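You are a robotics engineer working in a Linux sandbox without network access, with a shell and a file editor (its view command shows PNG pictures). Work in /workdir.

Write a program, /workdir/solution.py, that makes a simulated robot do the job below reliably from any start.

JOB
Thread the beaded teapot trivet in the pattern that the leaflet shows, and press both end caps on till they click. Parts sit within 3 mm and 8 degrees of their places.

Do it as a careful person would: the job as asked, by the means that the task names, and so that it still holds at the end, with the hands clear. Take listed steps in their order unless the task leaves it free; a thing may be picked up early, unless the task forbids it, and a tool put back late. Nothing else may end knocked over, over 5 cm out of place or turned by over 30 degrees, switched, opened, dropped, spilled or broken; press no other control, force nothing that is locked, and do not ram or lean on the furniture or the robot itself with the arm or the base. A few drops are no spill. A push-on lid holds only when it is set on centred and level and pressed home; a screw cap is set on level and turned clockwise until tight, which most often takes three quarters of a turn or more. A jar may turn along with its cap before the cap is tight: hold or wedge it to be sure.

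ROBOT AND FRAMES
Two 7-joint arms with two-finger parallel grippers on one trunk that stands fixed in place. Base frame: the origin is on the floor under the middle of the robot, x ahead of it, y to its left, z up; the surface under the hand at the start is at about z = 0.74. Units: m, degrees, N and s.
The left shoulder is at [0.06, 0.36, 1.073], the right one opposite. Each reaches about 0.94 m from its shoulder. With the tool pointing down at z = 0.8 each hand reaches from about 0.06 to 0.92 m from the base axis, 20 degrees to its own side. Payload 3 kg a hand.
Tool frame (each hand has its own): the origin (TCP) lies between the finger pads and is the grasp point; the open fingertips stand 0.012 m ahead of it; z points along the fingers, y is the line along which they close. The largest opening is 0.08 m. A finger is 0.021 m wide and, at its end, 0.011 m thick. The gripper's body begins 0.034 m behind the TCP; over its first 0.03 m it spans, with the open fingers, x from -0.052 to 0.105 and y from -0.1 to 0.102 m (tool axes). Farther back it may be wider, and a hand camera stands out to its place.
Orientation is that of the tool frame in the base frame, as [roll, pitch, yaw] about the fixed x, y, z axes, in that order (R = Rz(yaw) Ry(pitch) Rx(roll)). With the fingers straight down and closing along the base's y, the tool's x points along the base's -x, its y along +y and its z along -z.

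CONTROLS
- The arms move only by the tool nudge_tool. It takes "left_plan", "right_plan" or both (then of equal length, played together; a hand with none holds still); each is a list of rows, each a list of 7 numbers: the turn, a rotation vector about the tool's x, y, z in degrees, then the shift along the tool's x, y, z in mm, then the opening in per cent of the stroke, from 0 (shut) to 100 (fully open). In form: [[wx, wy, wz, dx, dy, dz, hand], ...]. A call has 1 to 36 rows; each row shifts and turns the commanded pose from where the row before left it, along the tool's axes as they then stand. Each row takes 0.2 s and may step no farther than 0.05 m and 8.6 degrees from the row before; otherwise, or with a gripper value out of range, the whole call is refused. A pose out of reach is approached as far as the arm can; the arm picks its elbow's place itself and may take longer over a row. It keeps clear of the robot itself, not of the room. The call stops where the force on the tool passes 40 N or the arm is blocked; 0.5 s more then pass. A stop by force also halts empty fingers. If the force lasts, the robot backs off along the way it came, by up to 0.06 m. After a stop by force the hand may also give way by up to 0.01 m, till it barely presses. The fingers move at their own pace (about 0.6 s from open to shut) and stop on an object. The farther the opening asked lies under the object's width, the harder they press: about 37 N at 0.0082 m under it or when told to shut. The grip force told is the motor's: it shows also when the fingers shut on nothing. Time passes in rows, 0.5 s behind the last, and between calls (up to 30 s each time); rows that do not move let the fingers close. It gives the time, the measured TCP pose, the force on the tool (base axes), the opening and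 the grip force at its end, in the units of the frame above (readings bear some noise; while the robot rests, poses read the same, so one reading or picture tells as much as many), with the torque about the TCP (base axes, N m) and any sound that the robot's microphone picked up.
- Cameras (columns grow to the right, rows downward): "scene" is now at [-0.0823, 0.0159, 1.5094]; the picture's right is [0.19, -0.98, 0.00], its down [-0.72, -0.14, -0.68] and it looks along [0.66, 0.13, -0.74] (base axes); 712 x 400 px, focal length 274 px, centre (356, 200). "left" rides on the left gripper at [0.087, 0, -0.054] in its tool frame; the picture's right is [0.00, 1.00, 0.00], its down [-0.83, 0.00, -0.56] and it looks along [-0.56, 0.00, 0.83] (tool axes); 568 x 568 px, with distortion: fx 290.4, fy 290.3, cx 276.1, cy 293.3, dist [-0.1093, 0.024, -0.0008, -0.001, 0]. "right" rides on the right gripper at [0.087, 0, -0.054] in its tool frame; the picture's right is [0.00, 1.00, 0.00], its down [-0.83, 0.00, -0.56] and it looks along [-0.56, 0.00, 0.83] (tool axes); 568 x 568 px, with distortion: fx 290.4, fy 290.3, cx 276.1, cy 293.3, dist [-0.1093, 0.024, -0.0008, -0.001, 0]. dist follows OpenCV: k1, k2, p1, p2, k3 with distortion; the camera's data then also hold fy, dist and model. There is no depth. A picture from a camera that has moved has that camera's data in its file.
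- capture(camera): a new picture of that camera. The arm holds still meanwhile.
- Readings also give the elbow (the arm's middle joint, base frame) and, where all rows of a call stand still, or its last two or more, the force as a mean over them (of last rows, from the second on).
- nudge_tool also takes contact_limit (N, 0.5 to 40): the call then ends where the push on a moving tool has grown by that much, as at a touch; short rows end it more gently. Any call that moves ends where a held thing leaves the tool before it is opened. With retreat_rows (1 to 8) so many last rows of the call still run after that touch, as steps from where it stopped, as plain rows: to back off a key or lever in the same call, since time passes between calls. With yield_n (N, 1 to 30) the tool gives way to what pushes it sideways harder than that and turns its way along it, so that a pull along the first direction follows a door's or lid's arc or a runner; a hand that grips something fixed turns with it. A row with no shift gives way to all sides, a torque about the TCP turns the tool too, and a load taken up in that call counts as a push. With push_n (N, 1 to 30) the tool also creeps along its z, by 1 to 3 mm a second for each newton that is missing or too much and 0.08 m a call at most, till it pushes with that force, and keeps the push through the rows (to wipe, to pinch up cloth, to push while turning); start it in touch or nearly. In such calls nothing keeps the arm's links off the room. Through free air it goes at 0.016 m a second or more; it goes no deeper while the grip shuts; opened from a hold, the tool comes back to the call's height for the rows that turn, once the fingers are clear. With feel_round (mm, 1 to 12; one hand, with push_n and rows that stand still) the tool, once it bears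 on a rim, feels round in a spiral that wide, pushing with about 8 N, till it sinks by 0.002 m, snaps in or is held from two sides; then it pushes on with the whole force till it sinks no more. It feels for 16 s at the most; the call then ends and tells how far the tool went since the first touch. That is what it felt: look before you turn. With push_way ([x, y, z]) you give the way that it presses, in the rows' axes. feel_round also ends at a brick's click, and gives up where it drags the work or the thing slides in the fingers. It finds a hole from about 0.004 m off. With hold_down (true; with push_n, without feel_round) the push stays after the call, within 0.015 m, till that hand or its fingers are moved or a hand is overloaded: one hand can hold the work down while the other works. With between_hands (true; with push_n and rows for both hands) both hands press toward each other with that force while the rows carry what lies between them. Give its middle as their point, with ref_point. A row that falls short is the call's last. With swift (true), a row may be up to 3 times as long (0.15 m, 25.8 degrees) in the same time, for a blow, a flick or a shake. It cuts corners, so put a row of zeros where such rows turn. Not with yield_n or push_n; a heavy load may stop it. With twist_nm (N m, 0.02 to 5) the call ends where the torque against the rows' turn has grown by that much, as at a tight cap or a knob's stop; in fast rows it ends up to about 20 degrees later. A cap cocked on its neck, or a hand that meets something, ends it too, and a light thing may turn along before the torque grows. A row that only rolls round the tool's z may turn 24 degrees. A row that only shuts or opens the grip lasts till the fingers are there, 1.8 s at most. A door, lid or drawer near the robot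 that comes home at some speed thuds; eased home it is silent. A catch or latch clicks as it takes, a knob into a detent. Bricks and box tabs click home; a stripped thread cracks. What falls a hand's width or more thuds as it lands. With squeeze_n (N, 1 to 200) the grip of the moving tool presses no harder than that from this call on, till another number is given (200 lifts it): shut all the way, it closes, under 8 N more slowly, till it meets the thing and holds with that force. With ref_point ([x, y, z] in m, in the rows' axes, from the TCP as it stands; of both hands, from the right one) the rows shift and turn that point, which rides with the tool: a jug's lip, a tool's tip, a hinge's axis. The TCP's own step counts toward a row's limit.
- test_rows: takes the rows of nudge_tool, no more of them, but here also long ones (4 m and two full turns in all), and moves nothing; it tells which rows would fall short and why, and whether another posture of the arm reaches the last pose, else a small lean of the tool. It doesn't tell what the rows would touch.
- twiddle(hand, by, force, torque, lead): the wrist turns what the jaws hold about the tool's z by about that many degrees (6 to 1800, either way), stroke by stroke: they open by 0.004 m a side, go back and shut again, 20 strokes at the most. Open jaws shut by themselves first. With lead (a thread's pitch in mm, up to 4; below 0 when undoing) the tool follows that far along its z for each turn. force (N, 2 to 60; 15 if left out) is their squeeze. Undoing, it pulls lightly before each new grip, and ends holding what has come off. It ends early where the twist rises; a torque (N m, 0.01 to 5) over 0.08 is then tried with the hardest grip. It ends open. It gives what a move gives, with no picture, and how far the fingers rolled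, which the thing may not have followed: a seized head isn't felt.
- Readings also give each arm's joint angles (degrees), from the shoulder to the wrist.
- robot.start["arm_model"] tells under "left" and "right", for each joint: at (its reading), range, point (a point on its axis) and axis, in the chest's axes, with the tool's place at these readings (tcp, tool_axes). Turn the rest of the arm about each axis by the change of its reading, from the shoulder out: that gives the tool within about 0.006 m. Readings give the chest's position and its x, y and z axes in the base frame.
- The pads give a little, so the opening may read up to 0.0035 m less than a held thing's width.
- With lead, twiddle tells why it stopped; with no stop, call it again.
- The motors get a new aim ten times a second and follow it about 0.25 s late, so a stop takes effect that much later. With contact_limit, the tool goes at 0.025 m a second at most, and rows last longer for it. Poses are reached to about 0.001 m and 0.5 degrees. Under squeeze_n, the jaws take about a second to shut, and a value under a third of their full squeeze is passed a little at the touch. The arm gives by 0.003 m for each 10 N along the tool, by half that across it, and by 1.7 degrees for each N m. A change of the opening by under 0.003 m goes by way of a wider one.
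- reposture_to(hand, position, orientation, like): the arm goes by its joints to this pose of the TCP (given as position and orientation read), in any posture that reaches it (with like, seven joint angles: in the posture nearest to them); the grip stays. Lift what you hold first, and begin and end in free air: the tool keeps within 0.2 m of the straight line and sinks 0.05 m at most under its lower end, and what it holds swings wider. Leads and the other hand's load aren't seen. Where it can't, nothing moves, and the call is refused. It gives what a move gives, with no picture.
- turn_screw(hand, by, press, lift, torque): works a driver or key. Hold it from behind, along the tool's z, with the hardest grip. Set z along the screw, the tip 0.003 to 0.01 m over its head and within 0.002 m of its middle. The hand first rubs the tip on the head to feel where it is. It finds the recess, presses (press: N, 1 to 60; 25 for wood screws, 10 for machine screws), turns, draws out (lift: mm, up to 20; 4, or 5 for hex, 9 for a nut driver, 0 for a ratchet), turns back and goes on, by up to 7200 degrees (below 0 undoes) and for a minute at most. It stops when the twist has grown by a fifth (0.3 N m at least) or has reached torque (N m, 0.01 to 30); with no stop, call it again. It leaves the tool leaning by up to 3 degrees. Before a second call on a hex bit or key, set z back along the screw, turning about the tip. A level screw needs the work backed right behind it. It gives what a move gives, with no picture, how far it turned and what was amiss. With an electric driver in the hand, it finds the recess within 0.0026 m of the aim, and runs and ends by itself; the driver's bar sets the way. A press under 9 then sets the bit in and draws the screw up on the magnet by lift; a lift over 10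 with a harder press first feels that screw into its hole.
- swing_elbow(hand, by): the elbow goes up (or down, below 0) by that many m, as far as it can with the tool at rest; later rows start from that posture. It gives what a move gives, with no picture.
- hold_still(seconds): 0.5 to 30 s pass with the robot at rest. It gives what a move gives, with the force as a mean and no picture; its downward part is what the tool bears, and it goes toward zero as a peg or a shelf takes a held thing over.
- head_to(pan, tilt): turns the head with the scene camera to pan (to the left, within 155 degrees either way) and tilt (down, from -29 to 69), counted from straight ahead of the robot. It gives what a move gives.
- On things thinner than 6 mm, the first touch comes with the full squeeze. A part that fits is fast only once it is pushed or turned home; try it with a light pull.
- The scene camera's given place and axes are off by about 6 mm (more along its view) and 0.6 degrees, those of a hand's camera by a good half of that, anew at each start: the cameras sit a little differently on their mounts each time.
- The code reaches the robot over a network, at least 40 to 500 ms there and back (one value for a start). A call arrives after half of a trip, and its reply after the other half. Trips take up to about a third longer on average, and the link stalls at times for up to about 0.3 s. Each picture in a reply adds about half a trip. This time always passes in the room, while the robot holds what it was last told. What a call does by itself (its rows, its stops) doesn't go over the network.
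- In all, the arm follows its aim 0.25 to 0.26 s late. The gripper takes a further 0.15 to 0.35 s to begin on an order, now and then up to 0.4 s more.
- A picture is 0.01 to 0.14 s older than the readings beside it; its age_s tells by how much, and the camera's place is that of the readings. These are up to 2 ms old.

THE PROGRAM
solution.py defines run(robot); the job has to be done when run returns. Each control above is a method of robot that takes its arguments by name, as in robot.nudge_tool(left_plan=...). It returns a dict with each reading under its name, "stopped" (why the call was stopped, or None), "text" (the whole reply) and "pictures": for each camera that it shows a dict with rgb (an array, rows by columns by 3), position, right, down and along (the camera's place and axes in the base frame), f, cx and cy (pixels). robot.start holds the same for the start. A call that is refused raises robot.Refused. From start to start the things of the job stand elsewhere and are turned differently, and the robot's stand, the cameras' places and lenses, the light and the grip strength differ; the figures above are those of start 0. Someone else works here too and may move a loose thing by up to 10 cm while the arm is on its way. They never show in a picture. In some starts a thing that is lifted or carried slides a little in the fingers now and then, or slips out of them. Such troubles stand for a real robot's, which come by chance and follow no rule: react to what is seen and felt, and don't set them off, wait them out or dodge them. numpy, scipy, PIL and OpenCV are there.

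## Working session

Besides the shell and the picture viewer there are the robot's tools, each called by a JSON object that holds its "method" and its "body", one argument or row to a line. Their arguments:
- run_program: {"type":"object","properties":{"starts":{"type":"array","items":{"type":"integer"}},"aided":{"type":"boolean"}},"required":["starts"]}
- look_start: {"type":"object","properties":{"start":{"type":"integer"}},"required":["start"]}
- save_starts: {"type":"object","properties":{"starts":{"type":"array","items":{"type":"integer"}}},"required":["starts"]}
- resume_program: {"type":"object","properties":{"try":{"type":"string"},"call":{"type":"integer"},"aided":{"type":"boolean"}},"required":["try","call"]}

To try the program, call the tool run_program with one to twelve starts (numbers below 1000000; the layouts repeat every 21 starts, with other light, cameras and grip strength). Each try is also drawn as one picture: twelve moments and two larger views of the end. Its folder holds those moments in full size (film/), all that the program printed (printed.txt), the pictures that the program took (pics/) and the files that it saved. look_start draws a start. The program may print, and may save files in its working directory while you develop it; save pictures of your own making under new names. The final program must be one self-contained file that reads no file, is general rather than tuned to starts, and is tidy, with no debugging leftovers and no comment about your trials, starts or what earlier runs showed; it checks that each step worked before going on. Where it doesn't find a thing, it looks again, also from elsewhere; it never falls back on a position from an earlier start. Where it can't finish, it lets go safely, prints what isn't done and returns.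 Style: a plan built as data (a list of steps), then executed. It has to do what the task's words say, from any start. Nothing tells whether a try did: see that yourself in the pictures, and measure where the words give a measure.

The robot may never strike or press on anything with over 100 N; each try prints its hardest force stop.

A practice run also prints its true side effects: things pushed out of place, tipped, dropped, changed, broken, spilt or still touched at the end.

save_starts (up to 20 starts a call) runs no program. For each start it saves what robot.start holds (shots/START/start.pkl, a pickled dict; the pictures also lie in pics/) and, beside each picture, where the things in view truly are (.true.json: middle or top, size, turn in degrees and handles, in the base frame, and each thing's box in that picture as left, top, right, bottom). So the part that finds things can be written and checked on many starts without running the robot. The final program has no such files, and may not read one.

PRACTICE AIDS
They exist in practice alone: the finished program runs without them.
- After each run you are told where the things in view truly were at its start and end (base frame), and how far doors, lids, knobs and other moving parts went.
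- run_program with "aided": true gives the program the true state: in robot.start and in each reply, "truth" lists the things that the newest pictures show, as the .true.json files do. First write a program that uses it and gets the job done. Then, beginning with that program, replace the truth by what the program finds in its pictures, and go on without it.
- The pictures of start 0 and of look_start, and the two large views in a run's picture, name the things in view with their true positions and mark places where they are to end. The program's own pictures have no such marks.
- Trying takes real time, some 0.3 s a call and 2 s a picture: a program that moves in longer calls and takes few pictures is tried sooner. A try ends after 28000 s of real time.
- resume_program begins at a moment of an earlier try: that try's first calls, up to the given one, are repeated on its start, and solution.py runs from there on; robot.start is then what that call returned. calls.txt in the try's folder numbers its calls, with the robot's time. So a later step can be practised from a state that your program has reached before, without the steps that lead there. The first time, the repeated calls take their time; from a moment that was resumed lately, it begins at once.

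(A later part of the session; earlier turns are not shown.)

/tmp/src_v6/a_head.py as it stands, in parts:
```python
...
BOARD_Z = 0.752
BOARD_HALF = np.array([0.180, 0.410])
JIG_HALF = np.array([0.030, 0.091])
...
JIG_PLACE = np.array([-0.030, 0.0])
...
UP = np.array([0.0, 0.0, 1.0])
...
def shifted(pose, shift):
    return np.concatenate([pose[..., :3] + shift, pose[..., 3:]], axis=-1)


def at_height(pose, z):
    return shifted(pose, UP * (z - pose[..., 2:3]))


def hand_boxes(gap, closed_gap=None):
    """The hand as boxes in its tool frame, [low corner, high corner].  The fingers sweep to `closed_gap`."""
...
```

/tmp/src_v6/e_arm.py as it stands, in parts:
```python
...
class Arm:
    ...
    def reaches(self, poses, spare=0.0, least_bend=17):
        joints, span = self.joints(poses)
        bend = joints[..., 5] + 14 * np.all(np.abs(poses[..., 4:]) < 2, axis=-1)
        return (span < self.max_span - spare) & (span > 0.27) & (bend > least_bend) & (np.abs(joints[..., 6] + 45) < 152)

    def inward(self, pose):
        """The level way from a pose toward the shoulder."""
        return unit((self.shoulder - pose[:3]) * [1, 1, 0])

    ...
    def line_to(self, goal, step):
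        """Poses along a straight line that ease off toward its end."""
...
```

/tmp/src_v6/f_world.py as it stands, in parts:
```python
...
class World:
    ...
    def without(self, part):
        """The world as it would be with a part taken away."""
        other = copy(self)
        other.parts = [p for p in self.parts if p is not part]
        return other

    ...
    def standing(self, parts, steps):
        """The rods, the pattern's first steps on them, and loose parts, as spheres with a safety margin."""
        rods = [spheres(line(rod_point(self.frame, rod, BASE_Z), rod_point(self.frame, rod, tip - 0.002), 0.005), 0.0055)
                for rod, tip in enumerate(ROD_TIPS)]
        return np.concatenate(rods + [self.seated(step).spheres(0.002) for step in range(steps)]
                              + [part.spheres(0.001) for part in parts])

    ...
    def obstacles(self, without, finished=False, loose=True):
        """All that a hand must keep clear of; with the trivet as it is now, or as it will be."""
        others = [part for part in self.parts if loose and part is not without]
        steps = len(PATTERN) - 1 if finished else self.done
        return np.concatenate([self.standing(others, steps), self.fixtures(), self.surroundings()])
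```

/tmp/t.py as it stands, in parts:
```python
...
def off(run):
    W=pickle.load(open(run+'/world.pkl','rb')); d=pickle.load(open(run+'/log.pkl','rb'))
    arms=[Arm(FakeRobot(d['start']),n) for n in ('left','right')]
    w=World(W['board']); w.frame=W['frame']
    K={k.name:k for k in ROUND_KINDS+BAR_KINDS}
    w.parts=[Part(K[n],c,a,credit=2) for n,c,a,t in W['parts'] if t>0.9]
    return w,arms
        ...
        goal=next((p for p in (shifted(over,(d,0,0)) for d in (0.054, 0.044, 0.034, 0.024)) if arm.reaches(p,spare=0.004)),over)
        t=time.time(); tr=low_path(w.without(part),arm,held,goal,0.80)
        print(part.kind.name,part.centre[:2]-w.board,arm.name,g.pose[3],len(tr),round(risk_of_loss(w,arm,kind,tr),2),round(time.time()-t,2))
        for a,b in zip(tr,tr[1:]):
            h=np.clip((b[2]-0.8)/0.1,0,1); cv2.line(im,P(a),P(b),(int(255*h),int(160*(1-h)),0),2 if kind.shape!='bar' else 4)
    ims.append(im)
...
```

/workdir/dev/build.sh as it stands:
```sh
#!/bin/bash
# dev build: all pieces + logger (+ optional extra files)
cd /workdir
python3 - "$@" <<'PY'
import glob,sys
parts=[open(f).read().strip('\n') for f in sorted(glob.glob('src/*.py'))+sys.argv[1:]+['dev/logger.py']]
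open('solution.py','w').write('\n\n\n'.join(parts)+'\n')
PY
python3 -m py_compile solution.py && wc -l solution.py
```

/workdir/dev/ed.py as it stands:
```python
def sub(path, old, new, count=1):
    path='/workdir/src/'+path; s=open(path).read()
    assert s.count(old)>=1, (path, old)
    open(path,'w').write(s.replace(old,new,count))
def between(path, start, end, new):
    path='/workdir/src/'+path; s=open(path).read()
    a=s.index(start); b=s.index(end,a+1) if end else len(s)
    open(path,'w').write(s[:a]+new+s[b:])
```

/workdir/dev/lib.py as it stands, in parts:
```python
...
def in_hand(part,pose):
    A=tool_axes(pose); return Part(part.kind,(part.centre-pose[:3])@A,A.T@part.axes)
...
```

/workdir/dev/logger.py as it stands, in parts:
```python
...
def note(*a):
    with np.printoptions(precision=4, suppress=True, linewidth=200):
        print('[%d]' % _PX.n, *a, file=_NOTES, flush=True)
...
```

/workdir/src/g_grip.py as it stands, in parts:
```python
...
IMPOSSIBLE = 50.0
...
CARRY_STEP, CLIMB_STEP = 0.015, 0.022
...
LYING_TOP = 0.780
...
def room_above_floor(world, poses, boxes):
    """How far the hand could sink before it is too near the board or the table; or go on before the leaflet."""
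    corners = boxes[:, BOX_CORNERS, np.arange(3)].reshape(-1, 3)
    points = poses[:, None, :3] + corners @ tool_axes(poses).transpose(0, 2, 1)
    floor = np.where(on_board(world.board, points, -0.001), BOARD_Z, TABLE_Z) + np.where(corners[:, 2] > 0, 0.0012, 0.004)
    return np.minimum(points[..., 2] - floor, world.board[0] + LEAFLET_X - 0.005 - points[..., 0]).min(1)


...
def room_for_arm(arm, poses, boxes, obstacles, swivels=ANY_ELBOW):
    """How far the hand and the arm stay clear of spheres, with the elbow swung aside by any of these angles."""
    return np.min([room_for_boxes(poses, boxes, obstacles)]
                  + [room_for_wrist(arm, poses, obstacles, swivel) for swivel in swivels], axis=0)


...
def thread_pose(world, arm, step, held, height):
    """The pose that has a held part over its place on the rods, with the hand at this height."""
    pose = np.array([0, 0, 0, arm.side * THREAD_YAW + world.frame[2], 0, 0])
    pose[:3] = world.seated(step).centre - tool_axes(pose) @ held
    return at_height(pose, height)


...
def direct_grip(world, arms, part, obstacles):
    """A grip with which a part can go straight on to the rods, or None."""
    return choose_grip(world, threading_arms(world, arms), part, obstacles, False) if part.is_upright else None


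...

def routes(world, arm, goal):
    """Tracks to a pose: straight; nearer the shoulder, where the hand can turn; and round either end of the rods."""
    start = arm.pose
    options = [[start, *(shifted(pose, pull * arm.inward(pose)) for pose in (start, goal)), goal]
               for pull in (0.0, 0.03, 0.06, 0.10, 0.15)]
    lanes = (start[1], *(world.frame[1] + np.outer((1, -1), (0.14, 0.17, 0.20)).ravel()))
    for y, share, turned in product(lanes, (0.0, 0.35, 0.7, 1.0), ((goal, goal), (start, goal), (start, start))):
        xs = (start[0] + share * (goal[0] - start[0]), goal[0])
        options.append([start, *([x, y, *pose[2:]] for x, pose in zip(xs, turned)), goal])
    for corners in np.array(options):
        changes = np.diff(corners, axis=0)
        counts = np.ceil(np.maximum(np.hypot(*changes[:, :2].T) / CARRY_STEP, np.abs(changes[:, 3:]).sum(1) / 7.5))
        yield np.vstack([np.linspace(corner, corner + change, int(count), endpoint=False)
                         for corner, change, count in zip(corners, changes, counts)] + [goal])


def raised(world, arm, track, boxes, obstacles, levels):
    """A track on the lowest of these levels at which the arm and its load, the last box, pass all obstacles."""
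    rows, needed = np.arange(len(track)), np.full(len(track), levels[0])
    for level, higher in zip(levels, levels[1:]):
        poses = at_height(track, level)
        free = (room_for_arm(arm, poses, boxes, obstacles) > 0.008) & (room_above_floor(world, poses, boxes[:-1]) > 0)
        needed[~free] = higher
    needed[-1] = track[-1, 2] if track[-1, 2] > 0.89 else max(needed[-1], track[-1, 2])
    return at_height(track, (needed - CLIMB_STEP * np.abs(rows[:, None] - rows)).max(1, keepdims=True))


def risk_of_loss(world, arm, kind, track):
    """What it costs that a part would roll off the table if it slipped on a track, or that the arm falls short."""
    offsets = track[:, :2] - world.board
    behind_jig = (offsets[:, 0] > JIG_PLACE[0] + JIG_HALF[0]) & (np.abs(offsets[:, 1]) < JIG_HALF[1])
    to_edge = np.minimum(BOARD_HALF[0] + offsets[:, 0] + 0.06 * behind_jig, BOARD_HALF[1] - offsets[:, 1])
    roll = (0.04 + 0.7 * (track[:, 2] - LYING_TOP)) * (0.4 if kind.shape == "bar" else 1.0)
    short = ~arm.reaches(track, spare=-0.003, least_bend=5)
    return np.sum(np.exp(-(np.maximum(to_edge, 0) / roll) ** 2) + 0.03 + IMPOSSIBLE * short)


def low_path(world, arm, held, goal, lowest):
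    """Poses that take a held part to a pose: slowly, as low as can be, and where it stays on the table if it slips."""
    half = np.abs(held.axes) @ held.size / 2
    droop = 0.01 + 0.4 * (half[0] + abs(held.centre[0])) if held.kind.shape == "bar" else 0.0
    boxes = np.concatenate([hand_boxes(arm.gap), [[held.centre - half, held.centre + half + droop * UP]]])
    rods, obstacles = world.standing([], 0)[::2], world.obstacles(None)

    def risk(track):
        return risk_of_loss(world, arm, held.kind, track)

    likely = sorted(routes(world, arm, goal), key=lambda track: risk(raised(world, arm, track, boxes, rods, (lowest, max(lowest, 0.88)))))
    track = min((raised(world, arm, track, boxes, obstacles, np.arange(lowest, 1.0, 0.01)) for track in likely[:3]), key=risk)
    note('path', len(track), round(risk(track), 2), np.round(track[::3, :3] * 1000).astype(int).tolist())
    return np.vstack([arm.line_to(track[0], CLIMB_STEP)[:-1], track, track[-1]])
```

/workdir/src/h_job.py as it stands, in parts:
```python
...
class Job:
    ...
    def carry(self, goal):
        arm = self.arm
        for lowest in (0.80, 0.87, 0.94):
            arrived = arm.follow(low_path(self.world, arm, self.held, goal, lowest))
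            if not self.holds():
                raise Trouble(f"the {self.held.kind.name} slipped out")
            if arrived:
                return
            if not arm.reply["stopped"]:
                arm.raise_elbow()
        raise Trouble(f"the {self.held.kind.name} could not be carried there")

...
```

```bash
cd /workdir && cat > /tmp/e.py <<'E'
exec(open('dev/ed.py').read())
between('g_grip.py','def routes(','def raised(','''def routes(world, arm, goal):
    """Tracks to a pose: straight; nearer the shoulder, where the hand can turn; and round either end of the rods."""
    start = arm.pose
    options = [[start, *(shifted(pose, pull * arm.inward(pose)) for pose in (start, goal)), goal]
               for pull in (0.0, 0.03, 0.06, 0.10, 0.15)]
    lanes = (start[1], *(world.frame[1] + np.outer((1, -1), (0.14, 0.17, 0.20)).ravel()))
    for y, share, (first, second) in product(lanes, (0.0, 0.35, 0.7, 1.0), ((goal, goal), (start, goal), (start, start))):
        clear = start if share else shifted(start, (-0.012, 0, 0))
        options.append([start, clear, [clear[0] + share * (goal[0] - clear[0]), y, *first[2:]], [goal[0], y, *second[2:]], goal])
    for corners in map(np.array, options):
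        changes = np.diff(corners, axis=0)
        counts = np.ceil(np.maximum(np.hypot(*changes[:, :2].T) / CARRY_STEP, np.abs(changes[:, 3:]).sum(1) / 7.5))
        yield np.vstack([np.linspace(corner, corner + change, int(count), endpoint=False)
                         for corner, change, count in zip(corners, changes, counts)] + [goal])


''')
sub('g_grip.py','''        free = (room_for_arm(arm, poses, boxes, obstacles) > 0.008) & (room_above_floor(world, poses, boxes[:-1]) > 0)
''','''        margin = np.where(rows > 0, 0.008, 0.003)
        free = (room_for_arm(arm, poses, boxes, obstacles) > margin) & (room_above_floor(world, poses, boxes[:-1]) > 0)
''')
sub('g_grip.py','''        margin = np.where(rows > 0, 0.008, 0.003)
''','')
sub('g_grip.py','''    for level, higher in zip(levels, levels[1:]):
''','''    margin = np.where(rows > 0, 0.008, 0.003)
    for level, higher in zip(levels, levels[1:]):
''')
E
python3 /tmp/e.py; python3 /tmp/t.py runs/034_start50 runs/034_start56 runs/034_start51 runs/034_start55 runs/034_start57 runs/034_start42 | awk '{s+=$(NF-1); t+=$NF; n++} END {print s/n, t/n, n}'
```

```text
2.56563 2.8092 87
```

View /tmp/a.png

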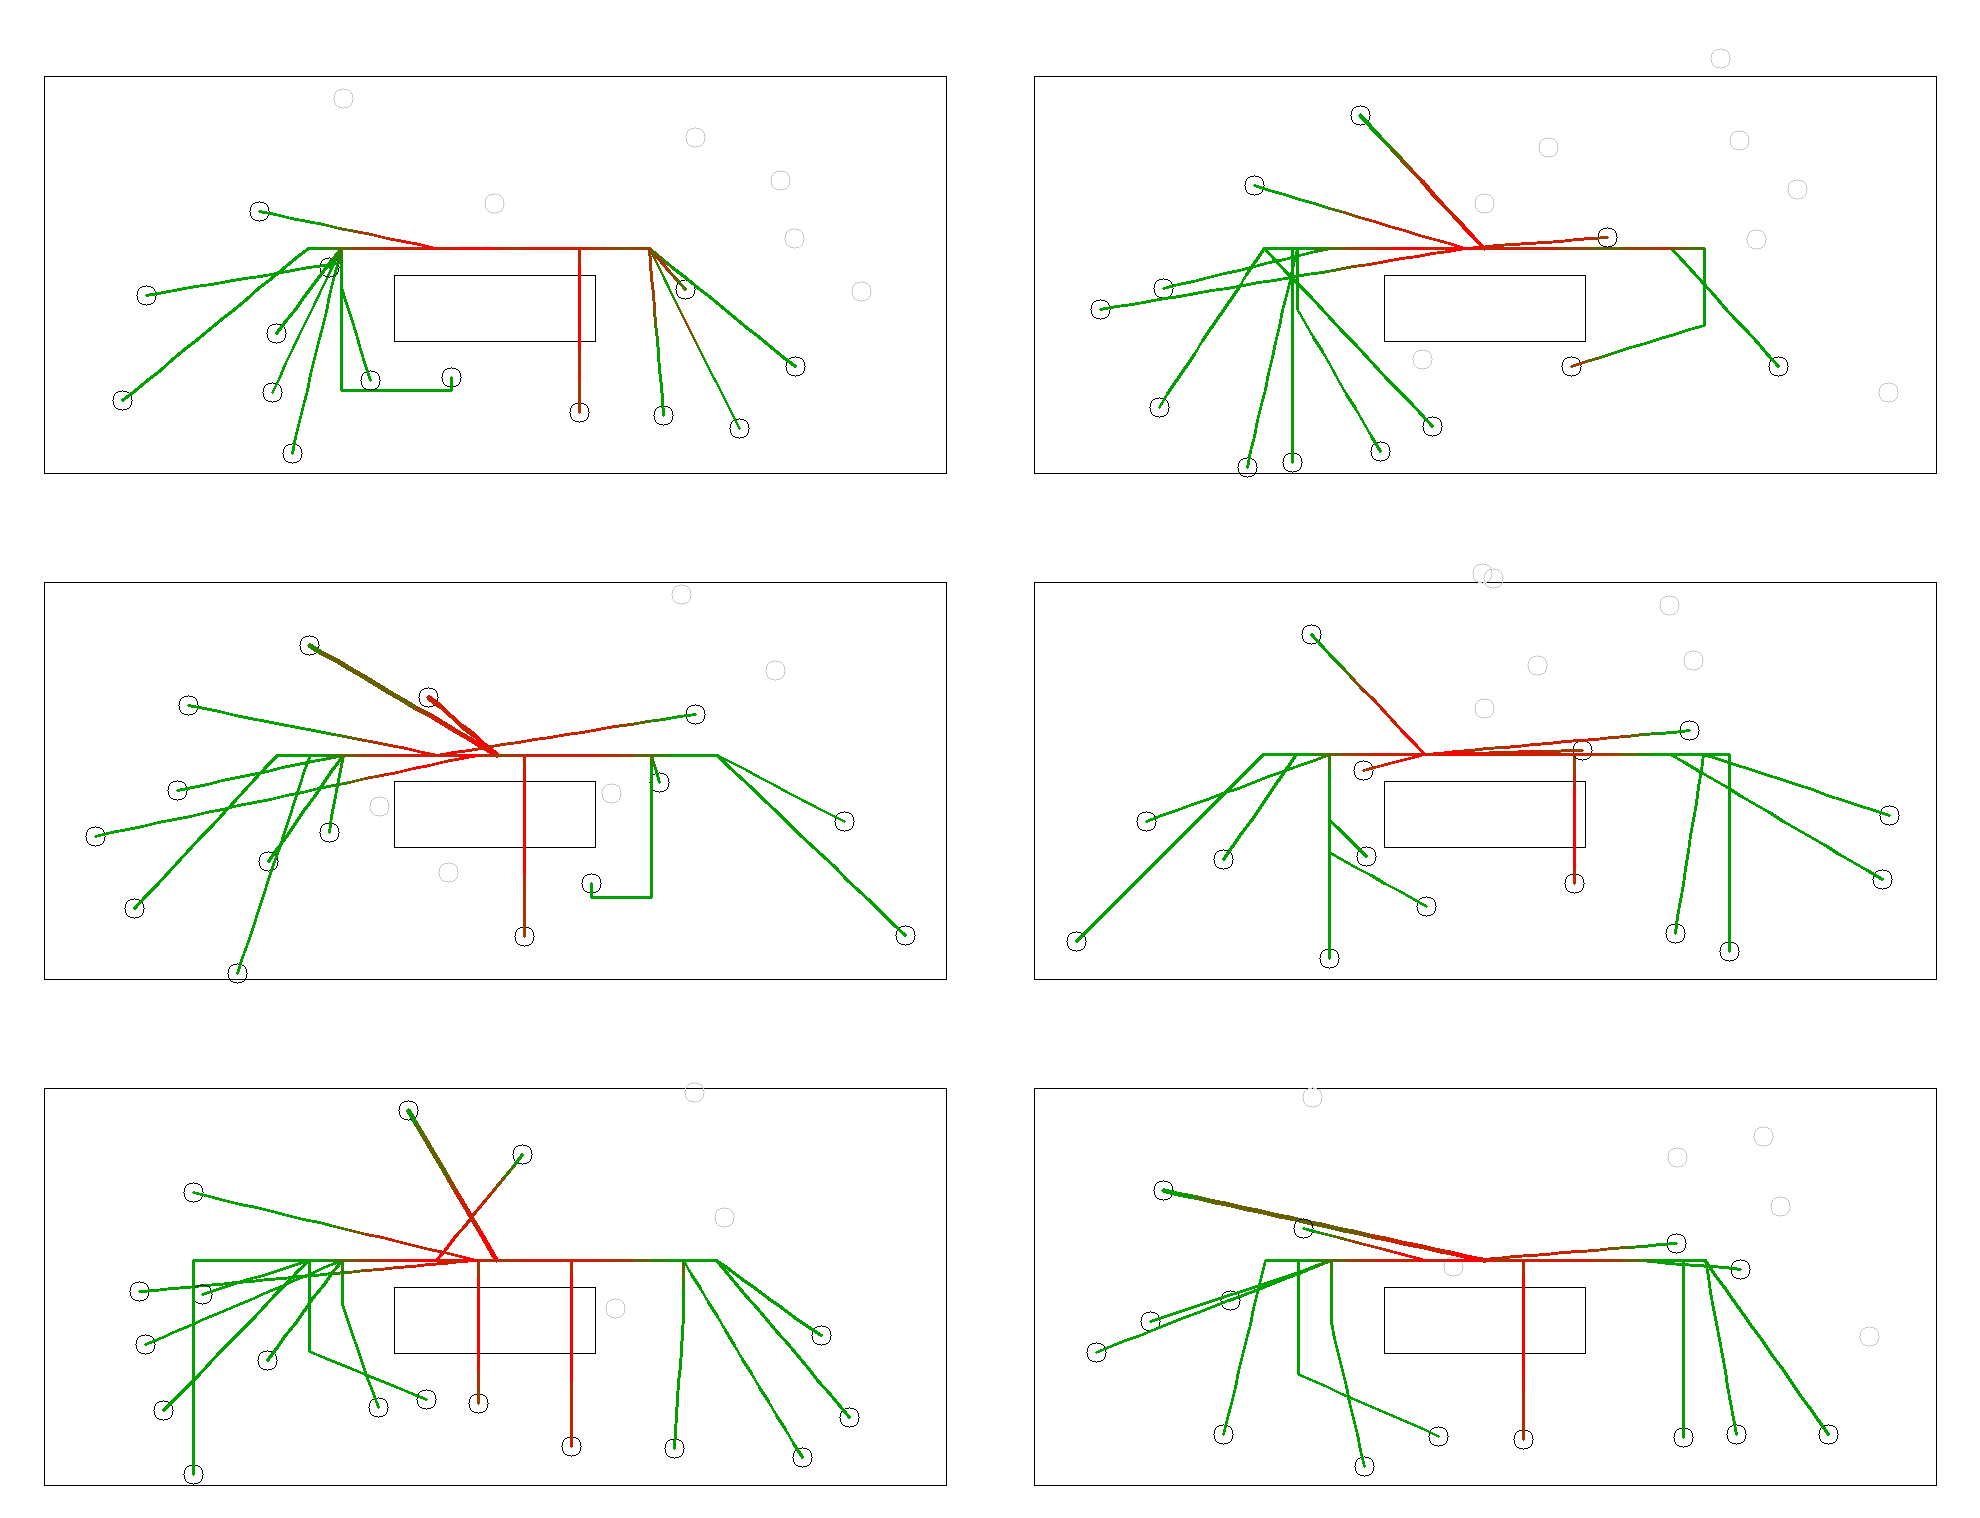

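```bash
cd /workdir && cat > /tmp/e.py <<'E'
exec(open('dev/ed.py').read())
sub('g_grip.py','roll = (0.04 + 0.7 * (track[:, 2] - LYING_TOP))','roll = (0.03 + 0.8 * (track[:, 2] - LYING_TOP))')
sub('g_grip.py','if held.kind.shape == "bar" else 0.0\n    boxes','if held.kind.shape == "bar" else 0.002\n    boxes')
sub('h_job.py','''        for lowest in (0.80, 0.87, 0.94):
''','''        skimming = 0.80 if self.held.kind.shape == "bar" else BOARD_Z + 0.025 + self.held.centre[2]
        for lowest in (skimming, 0.87, 0.94):
''')
E
python3 /tmp/e.py; sed -i 's/held,goal,0.80)/held,goal,0.80 if kind.shape=="bar" else 0.78)/; s/(b\[2\]-0.8)\/0.1/(b[2]-0.78)\/0.12/' /tmp/t.py;  python3 /tmp/t.py runs/034_start50 runs/034_start56 runs/034_start51 runs/034_start55 runs/034_start57 runs/034_start42 | awk '{s+=$(NF-1); t+=$NF; n++} END {print s/n, t/n, n}'
```

```text
1.7108 2.38184 87
```

View /tmp/a.png

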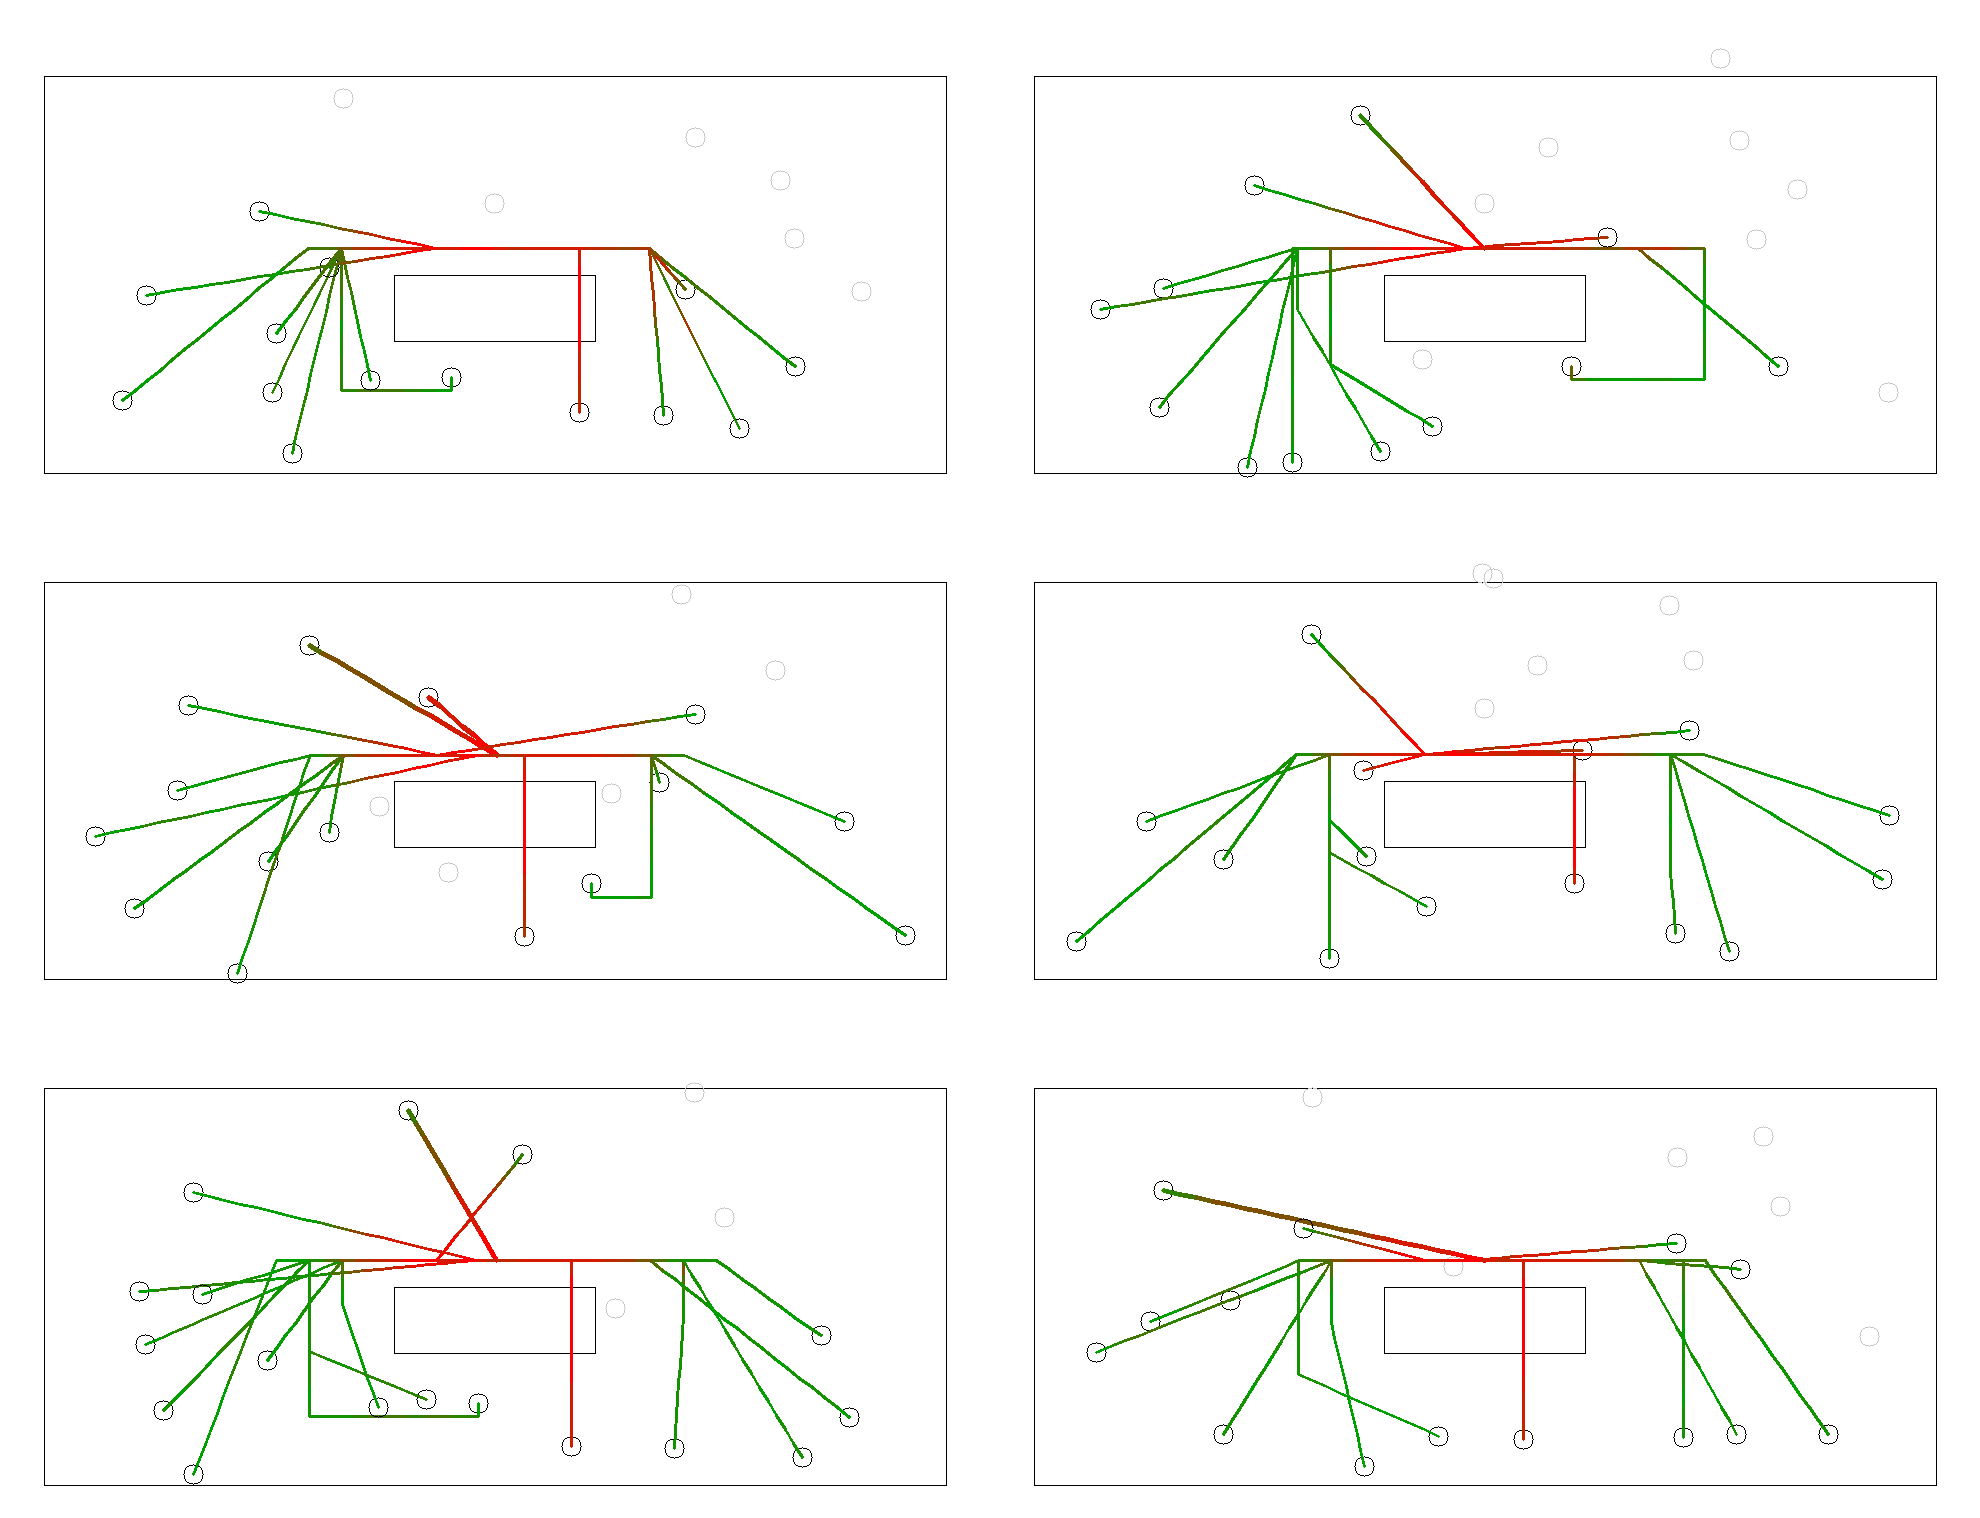

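```bash
cd /workdir && cat > /tmp/t3.py <<'E'
exec(open('/tmp/t.py').read().split('import types')[0])
for run in ('runs/034_start50','runs/034_start51','runs/034_start55','runs/034_start57'):
  w,arms=off(run)
  for part in list(w.parts):
    o=part.centre[:2]-w.board
    if o[0]<-0.06 and -0.085<o[1]<0 and part.kind.shape=='bead':
        g=direct_grip(w,arms,part,w.obstacles(part))
        if not g: continue
        arm=g.arm; arm.pose=g.pose; held=in_hand(part,g.pose); half=held.size/2
        boxes=np.concatenate([hand_boxes(0.0244),[[held.centre-half,held.centre+half]]]); ob=w.without(part).obstacles(None)
        goal=shifted(thread_pose(w,arm,0,held.centre,0.918),(0.054,0,0))
        print(part.kind.name,o,g.pose,g.cost)
        R=[]
        for i,t in enumerate(routes(w,arm,goal)):
            a=raised(w,arm,t,boxes,w.standing([],0)[::2],(0.78,0.88))
            R.append((risk_of_loss(w,arm,part.kind,a),i,a))
        for r,i,a in sorted(R,key=lambda r:r[0])[:7]:
            b=raised(w,arm,a,boxes,ob,np.arange(0.78,1,0.01))
            print('  ',i,divmod(i-5,12),round(r,2),round(risk_of_loss(w,arm,part.kind,b),2),(b[:,2]*1000).astype(int)[:22])
E
python3 /tmp/t3.py
```

```text
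black bead [-0.1254 -0.077 ] [   0.6096    0.028     0.7661 -110.        0.        0.    ] 0.06
   53 (4, 0) 3.06 53.24 [780 780 780 780 780 800 800 800 800 800 816 838 860 860 860 860 838 816 838 860 870 880]
   11 (0, 6) 4.01 4.45 [848 870 880 880 880 898 920 920 910 890 880 880 880 880 880 860 870 880 896 918]
   12 (0, 7) 4.01 4.45 [848 870 870 880 880 898 920 920 920 900 880 880 880 880 880 860 870 880 896 918]
   13 (0, 8) 4.01 4.45 [848 870 870 880 880 898 920 920 920 900 880 880 880 880 870 870 880 880 896 918]
   14 (0, 9) 4.01 4.45 [848 870 870 880 880 898 920 920 920 898 880 880 880 880 880 860 870 880 896 918]
   16 (0, 11) 4.01 4.45 [848 870 870 880 880 898 920 920 920 900 880 880 880 880 870 870 880 880 896 918]
   15 (0, 10) 4.11 4.55 [848 870 870 880 880 898 920 920 920 900 880 880 880 880 880 880 880 880 860 870 880 896]
black bead [-0.1415 -0.0269] [  0.4935   0.1301   0.766  -60.       0.       0.    ] 0.1174476259946822
   11 (0, 6) 5.14 5.63 [838 860 870 870 878 900 910 910 910 910 910 890 880 870 860 870 880 896 918]
   13 (0, 8) 5.14 5.76 [838 860 870 880 878 900 910 910 920 920 910 890 880 880 880 860 880 896 918]
   12 (0, 7) 5.2 5.89 [838 860 870 880 878 900 910 910 920 920 920 910 888 880 870 860 870 880 896 918]
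   9 (0, 4) 5.21 5.76 [838 860 870 880 878 900 910 910 910 910 910 900 880 870 860 870 880 896 918]
   10 (0, 5) 5.21 5.88 [838 860 870 880 878 900 910 910 920 920 920 898 880 880 880 860 880 896 918]
   14 (0, 9) 5.3 5.72 [838 860 870 870 870 888 910 910 910 910 910 900 880 870 860 870 880 896 918]
   16 (0, 11) 5.3 5.85 [838 860 870 880 870 890 910 910 910 920 920 898 880 880 880 860 880 896 918]
cream bead [-0.0934 -0.0818] [   0.5916    0.1232    0.7661 -180.        0.        0.    ] 0.27
   16 (0, 11) 2.53 3.14 [854 876 898 920 920 920 898 876 860 860 860 860 880 880 880 880 880 880 880 880 896 918]
   13 (0, 8) 2.66 3.16 [844 866 888 910 920 920 920 898 876 860 860 860 860 880 880 880 880 880 880 880 880 896]
   10 (0, 5) 2.74 3.29 [844 866 888 910 920 920 920 898 876 860 860 860 860 880 880 880 880 880 880 880 880 896]
   15 (0, 10) 2.87 3.47 [854 876 898 920 920 920 898 876 860 860 870 870 880 880 880 880 880 880 880 880 880 880]
   64 (4, 11) 2.91 2.62 [838 860 880 880 880 880 880 880 870 848 870 880 880 880 880 870 880 880 880 880 880 896]
   80 (6, 3) 2.93 2.14 [780 780 780 780 780 794 816 838 860 860 860 838 816 794 780 780 780 780 790 800 800 800]
   61 (4, 8) 3.16 2.81 [838 860 870 880 880 880 880 880 880 870 848 870 880 880 880 880 870 880 880 880 880 880]
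black bead [-0.1447 -0.0694] [  0.5403   0.0876   0.7657 -90.       0.       0.    ] 0.0
   11 (0, 6) 5.36 6.28 [858 880 880 880 880 900 920 920 920 920 920 900 880 880 880 880 870 860 870 880 896 918]
   12 (0, 7) 5.36 6.28 [858 880 880 880 880 900 920 920 920 920 920 900 880 880 880 880 870 860 870 880 896 918]
   13 (0, 8) 5.36 6.28 [858 880 880 880 880 900 920 920 920 920 920 900 880 880 880 880 870 860 870 880 896 918]
   80 (6, 3) 5.36 5.09 [848 870 870 848 826 804 800 790 780 780 780 780 780 780 780 780 780 780 790 790 780 794]
   81 (6, 4) 5.36 5.09 [848 870 870 848 826 804 800 790 780 780 780 780 780 780 780 780 780 780 790 790 780 794]
   82 (6, 5) 5.36 5.09 [848 870 870 848 826 804 800 790 780 780 780 780 780 780 780 780 780 780 790 790 780 794]
   8 (0, 3) 5.42 6.38 [858 880 880 880 880 900 920 920 920 920 920 910 888 880 880 880 870 860 870 880 896 918]
```

```bash
cd /workdir && cat > /tmp/e.py <<'E'
exec(open('dev/ed.py').read())
between('g_grip.py','def routes(',None,'''def routes(world, arm, goal):
    """Tracks to a pose: straight; nearer the shoulder, where the hand can turn; and round either end of the rods."""
    start = arm.pose
    options = [[start, *(shifted(pose, pull * arm.inward(pose)) for pose in (start, goal)), goal]
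               for pull in (0.0, 0.03, 0.06, 0.10, 0.15)]
    lanes = (start[1], *(world.frame[1] + np.outer((1, -1), (0.14, 0.17, 0.20)).ravel()))
    for y, share, (first, second) in product(lanes, (0.0, 0.35, 0.7, 1.0), ((goal, goal), (start, goal), (start, start))):
        clear = start if share else shifted(start, (-0.012, 0, 0))
        entry = np.array([clear[0] + share * (goal[0] - clear[0]), y, *first[2:]])
        exits = (np.array([goal[0] - short, y, *second[2:]]) for short in (0.0, 0.03, 0.06))
        options += [[start, clear, entry, pose, goal] for pose in islice(filter(lambda pose: arm.reaches(pose, 0.002), exits), 1)]
    for corners in map(np.array, options):
        changes = np.diff(corners, axis=0)
        counts = np.ceil(np.maximum(np.hypot(*changes[:, :2].T) / CARRY_STEP, np.abs(changes[:, 3:]).sum(1) / 7.5))
        yield np.vstack([np.linspace(corner, corner + change, int(count), endpoint=False)
                         for corner, change, count in zip(corners, changes, counts)] + [goal])


def raised(world, arm, track, boxes, obstacles, levels):
    """The way along a track on the lowest levels at which the arm and its load, the last box, pass all obstacles."""
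    rows, needed = np.arange(len(track)), np.full(len(track), levels[0])
    margin = np.minimum(0.002 * (rows + 1), 0.008)
    for level, higher in zip(levels, levels[1:]):
        poses = at_height(track, level)
        free = (room_for_arm(arm, poses, boxes, obstacles) > margin) & (room_above_floor(world, poses, boxes[:-1]) > 0)
        needed[~free] = higher
    needed[-1] = track[-1, 2] if track[-1, 2] > 0.89 else max(needed[-1], track[-1, 2])
    track = at_height(track, (needed - CLIMB_STEP * np.abs(rows[:, None] - rows)).max(1, keepdims=True))
    return np.vstack([arm.line_to(track[0], CLIMB_STEP)[:-1], track, track[-1]])


def risk_of_loss(world, arm, kind, path):
    """What it costs that a part would roll off the table if it slipped on a path, or that the arm falls short."""
    offsets = path[:, :2] - world.board
    behind_jig = (offsets[:, 0] > JIG_PLACE[0] + JIG_HALF[0]) & (np.abs(offsets[:, 1]) < JIG_HALF[1])
    to_edge = np.minimum(BOARD_HALF[0] + offsets[:, 0] + 0.06 * behind_jig, BOARD_HALF[1] - offsets[:, 1])
    roll = (0.03 + 0.8 * np.maximum(path[:, 2] - LYING_TOP, 0)) * (0.4 if kind.shape == "bar" else 1.0)
    short = ~arm.reaches(path, spare=-0.003, least_bend=5)
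    return np.sum(np.exp(-(np.maximum(to_edge, 0) / roll) ** 2) + 0.03 + IMPOSSIBLE * short)


def low_path(world, arm, held, goal, lowest):
    """Poses that take a held part to a pose: slowly, as low as can be, and where it stays on the table if it slips."""
    half = np.abs(held.axes) @ held.size / 2
    droop = 0.01 + 0.4 * (half[0] + abs(held.centre[0])) if held.kind.shape == "bar" else 0.002
    boxes = np.concatenate([hand_boxes(arm.gap), [[held.centre - half, held.centre + half + droop * UP]]])
    rods, obstacles = world.standing([], 0)[::2], world.obstacles(None)

    def risk(path):
        return risk_of_loss(world, arm, held.kind, path)

    def rough_risk(track):
        return risk(raised(world, arm, track, boxes, rods, np.maximum(lowest, (0.0, 0.88, 0.92))))

    tracks = sorted(routes(world, arm, goal), key=rough_risk)[:4]
    path = min((raised(world, arm, track, boxes, obstacles, np.arange(lowest, 1.0, 0.01)) for track in tracks), key=risk)
    note('path', len(path), round(risk(path), 2), np.round(path[::3, :3] * 1000).astype(int).tolist())
    return path
''')
E
python3 /tmp/e.py;  python3 /tmp/t.py runs/034_start50 runs/034_start56 runs/034_start51 runs/034_start55 runs/034_start57 runs/034_start42 | awk '{s+=$(NF-1); t+=$NF; n++} END {print s/n, t/n, n}'; python3 -c "
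import cv2; a=cv2.imread('/tmp/a.png'); cv2.imwrite('/tmp/a.png',cv2.resize(a,None,fx=.55,fy=.55,interpolation=cv2.INTER_AREA))"
```

```text
1.47437 4.19 87
```

View /tmp/a.png

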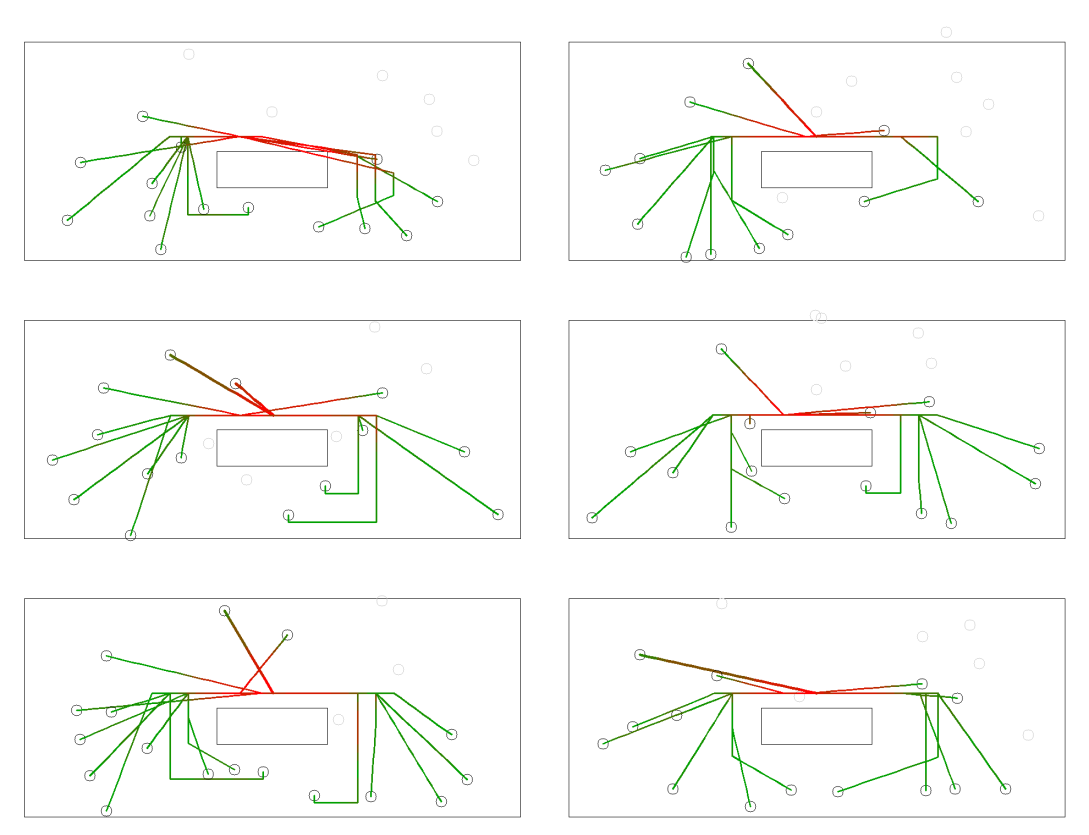

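```bash
cd /workdir && dev/build.sh && df -h /workdir | tail -1
```

```text
2297 solution.py
/dev/vda        252G  2.6G   79G   4% /
```

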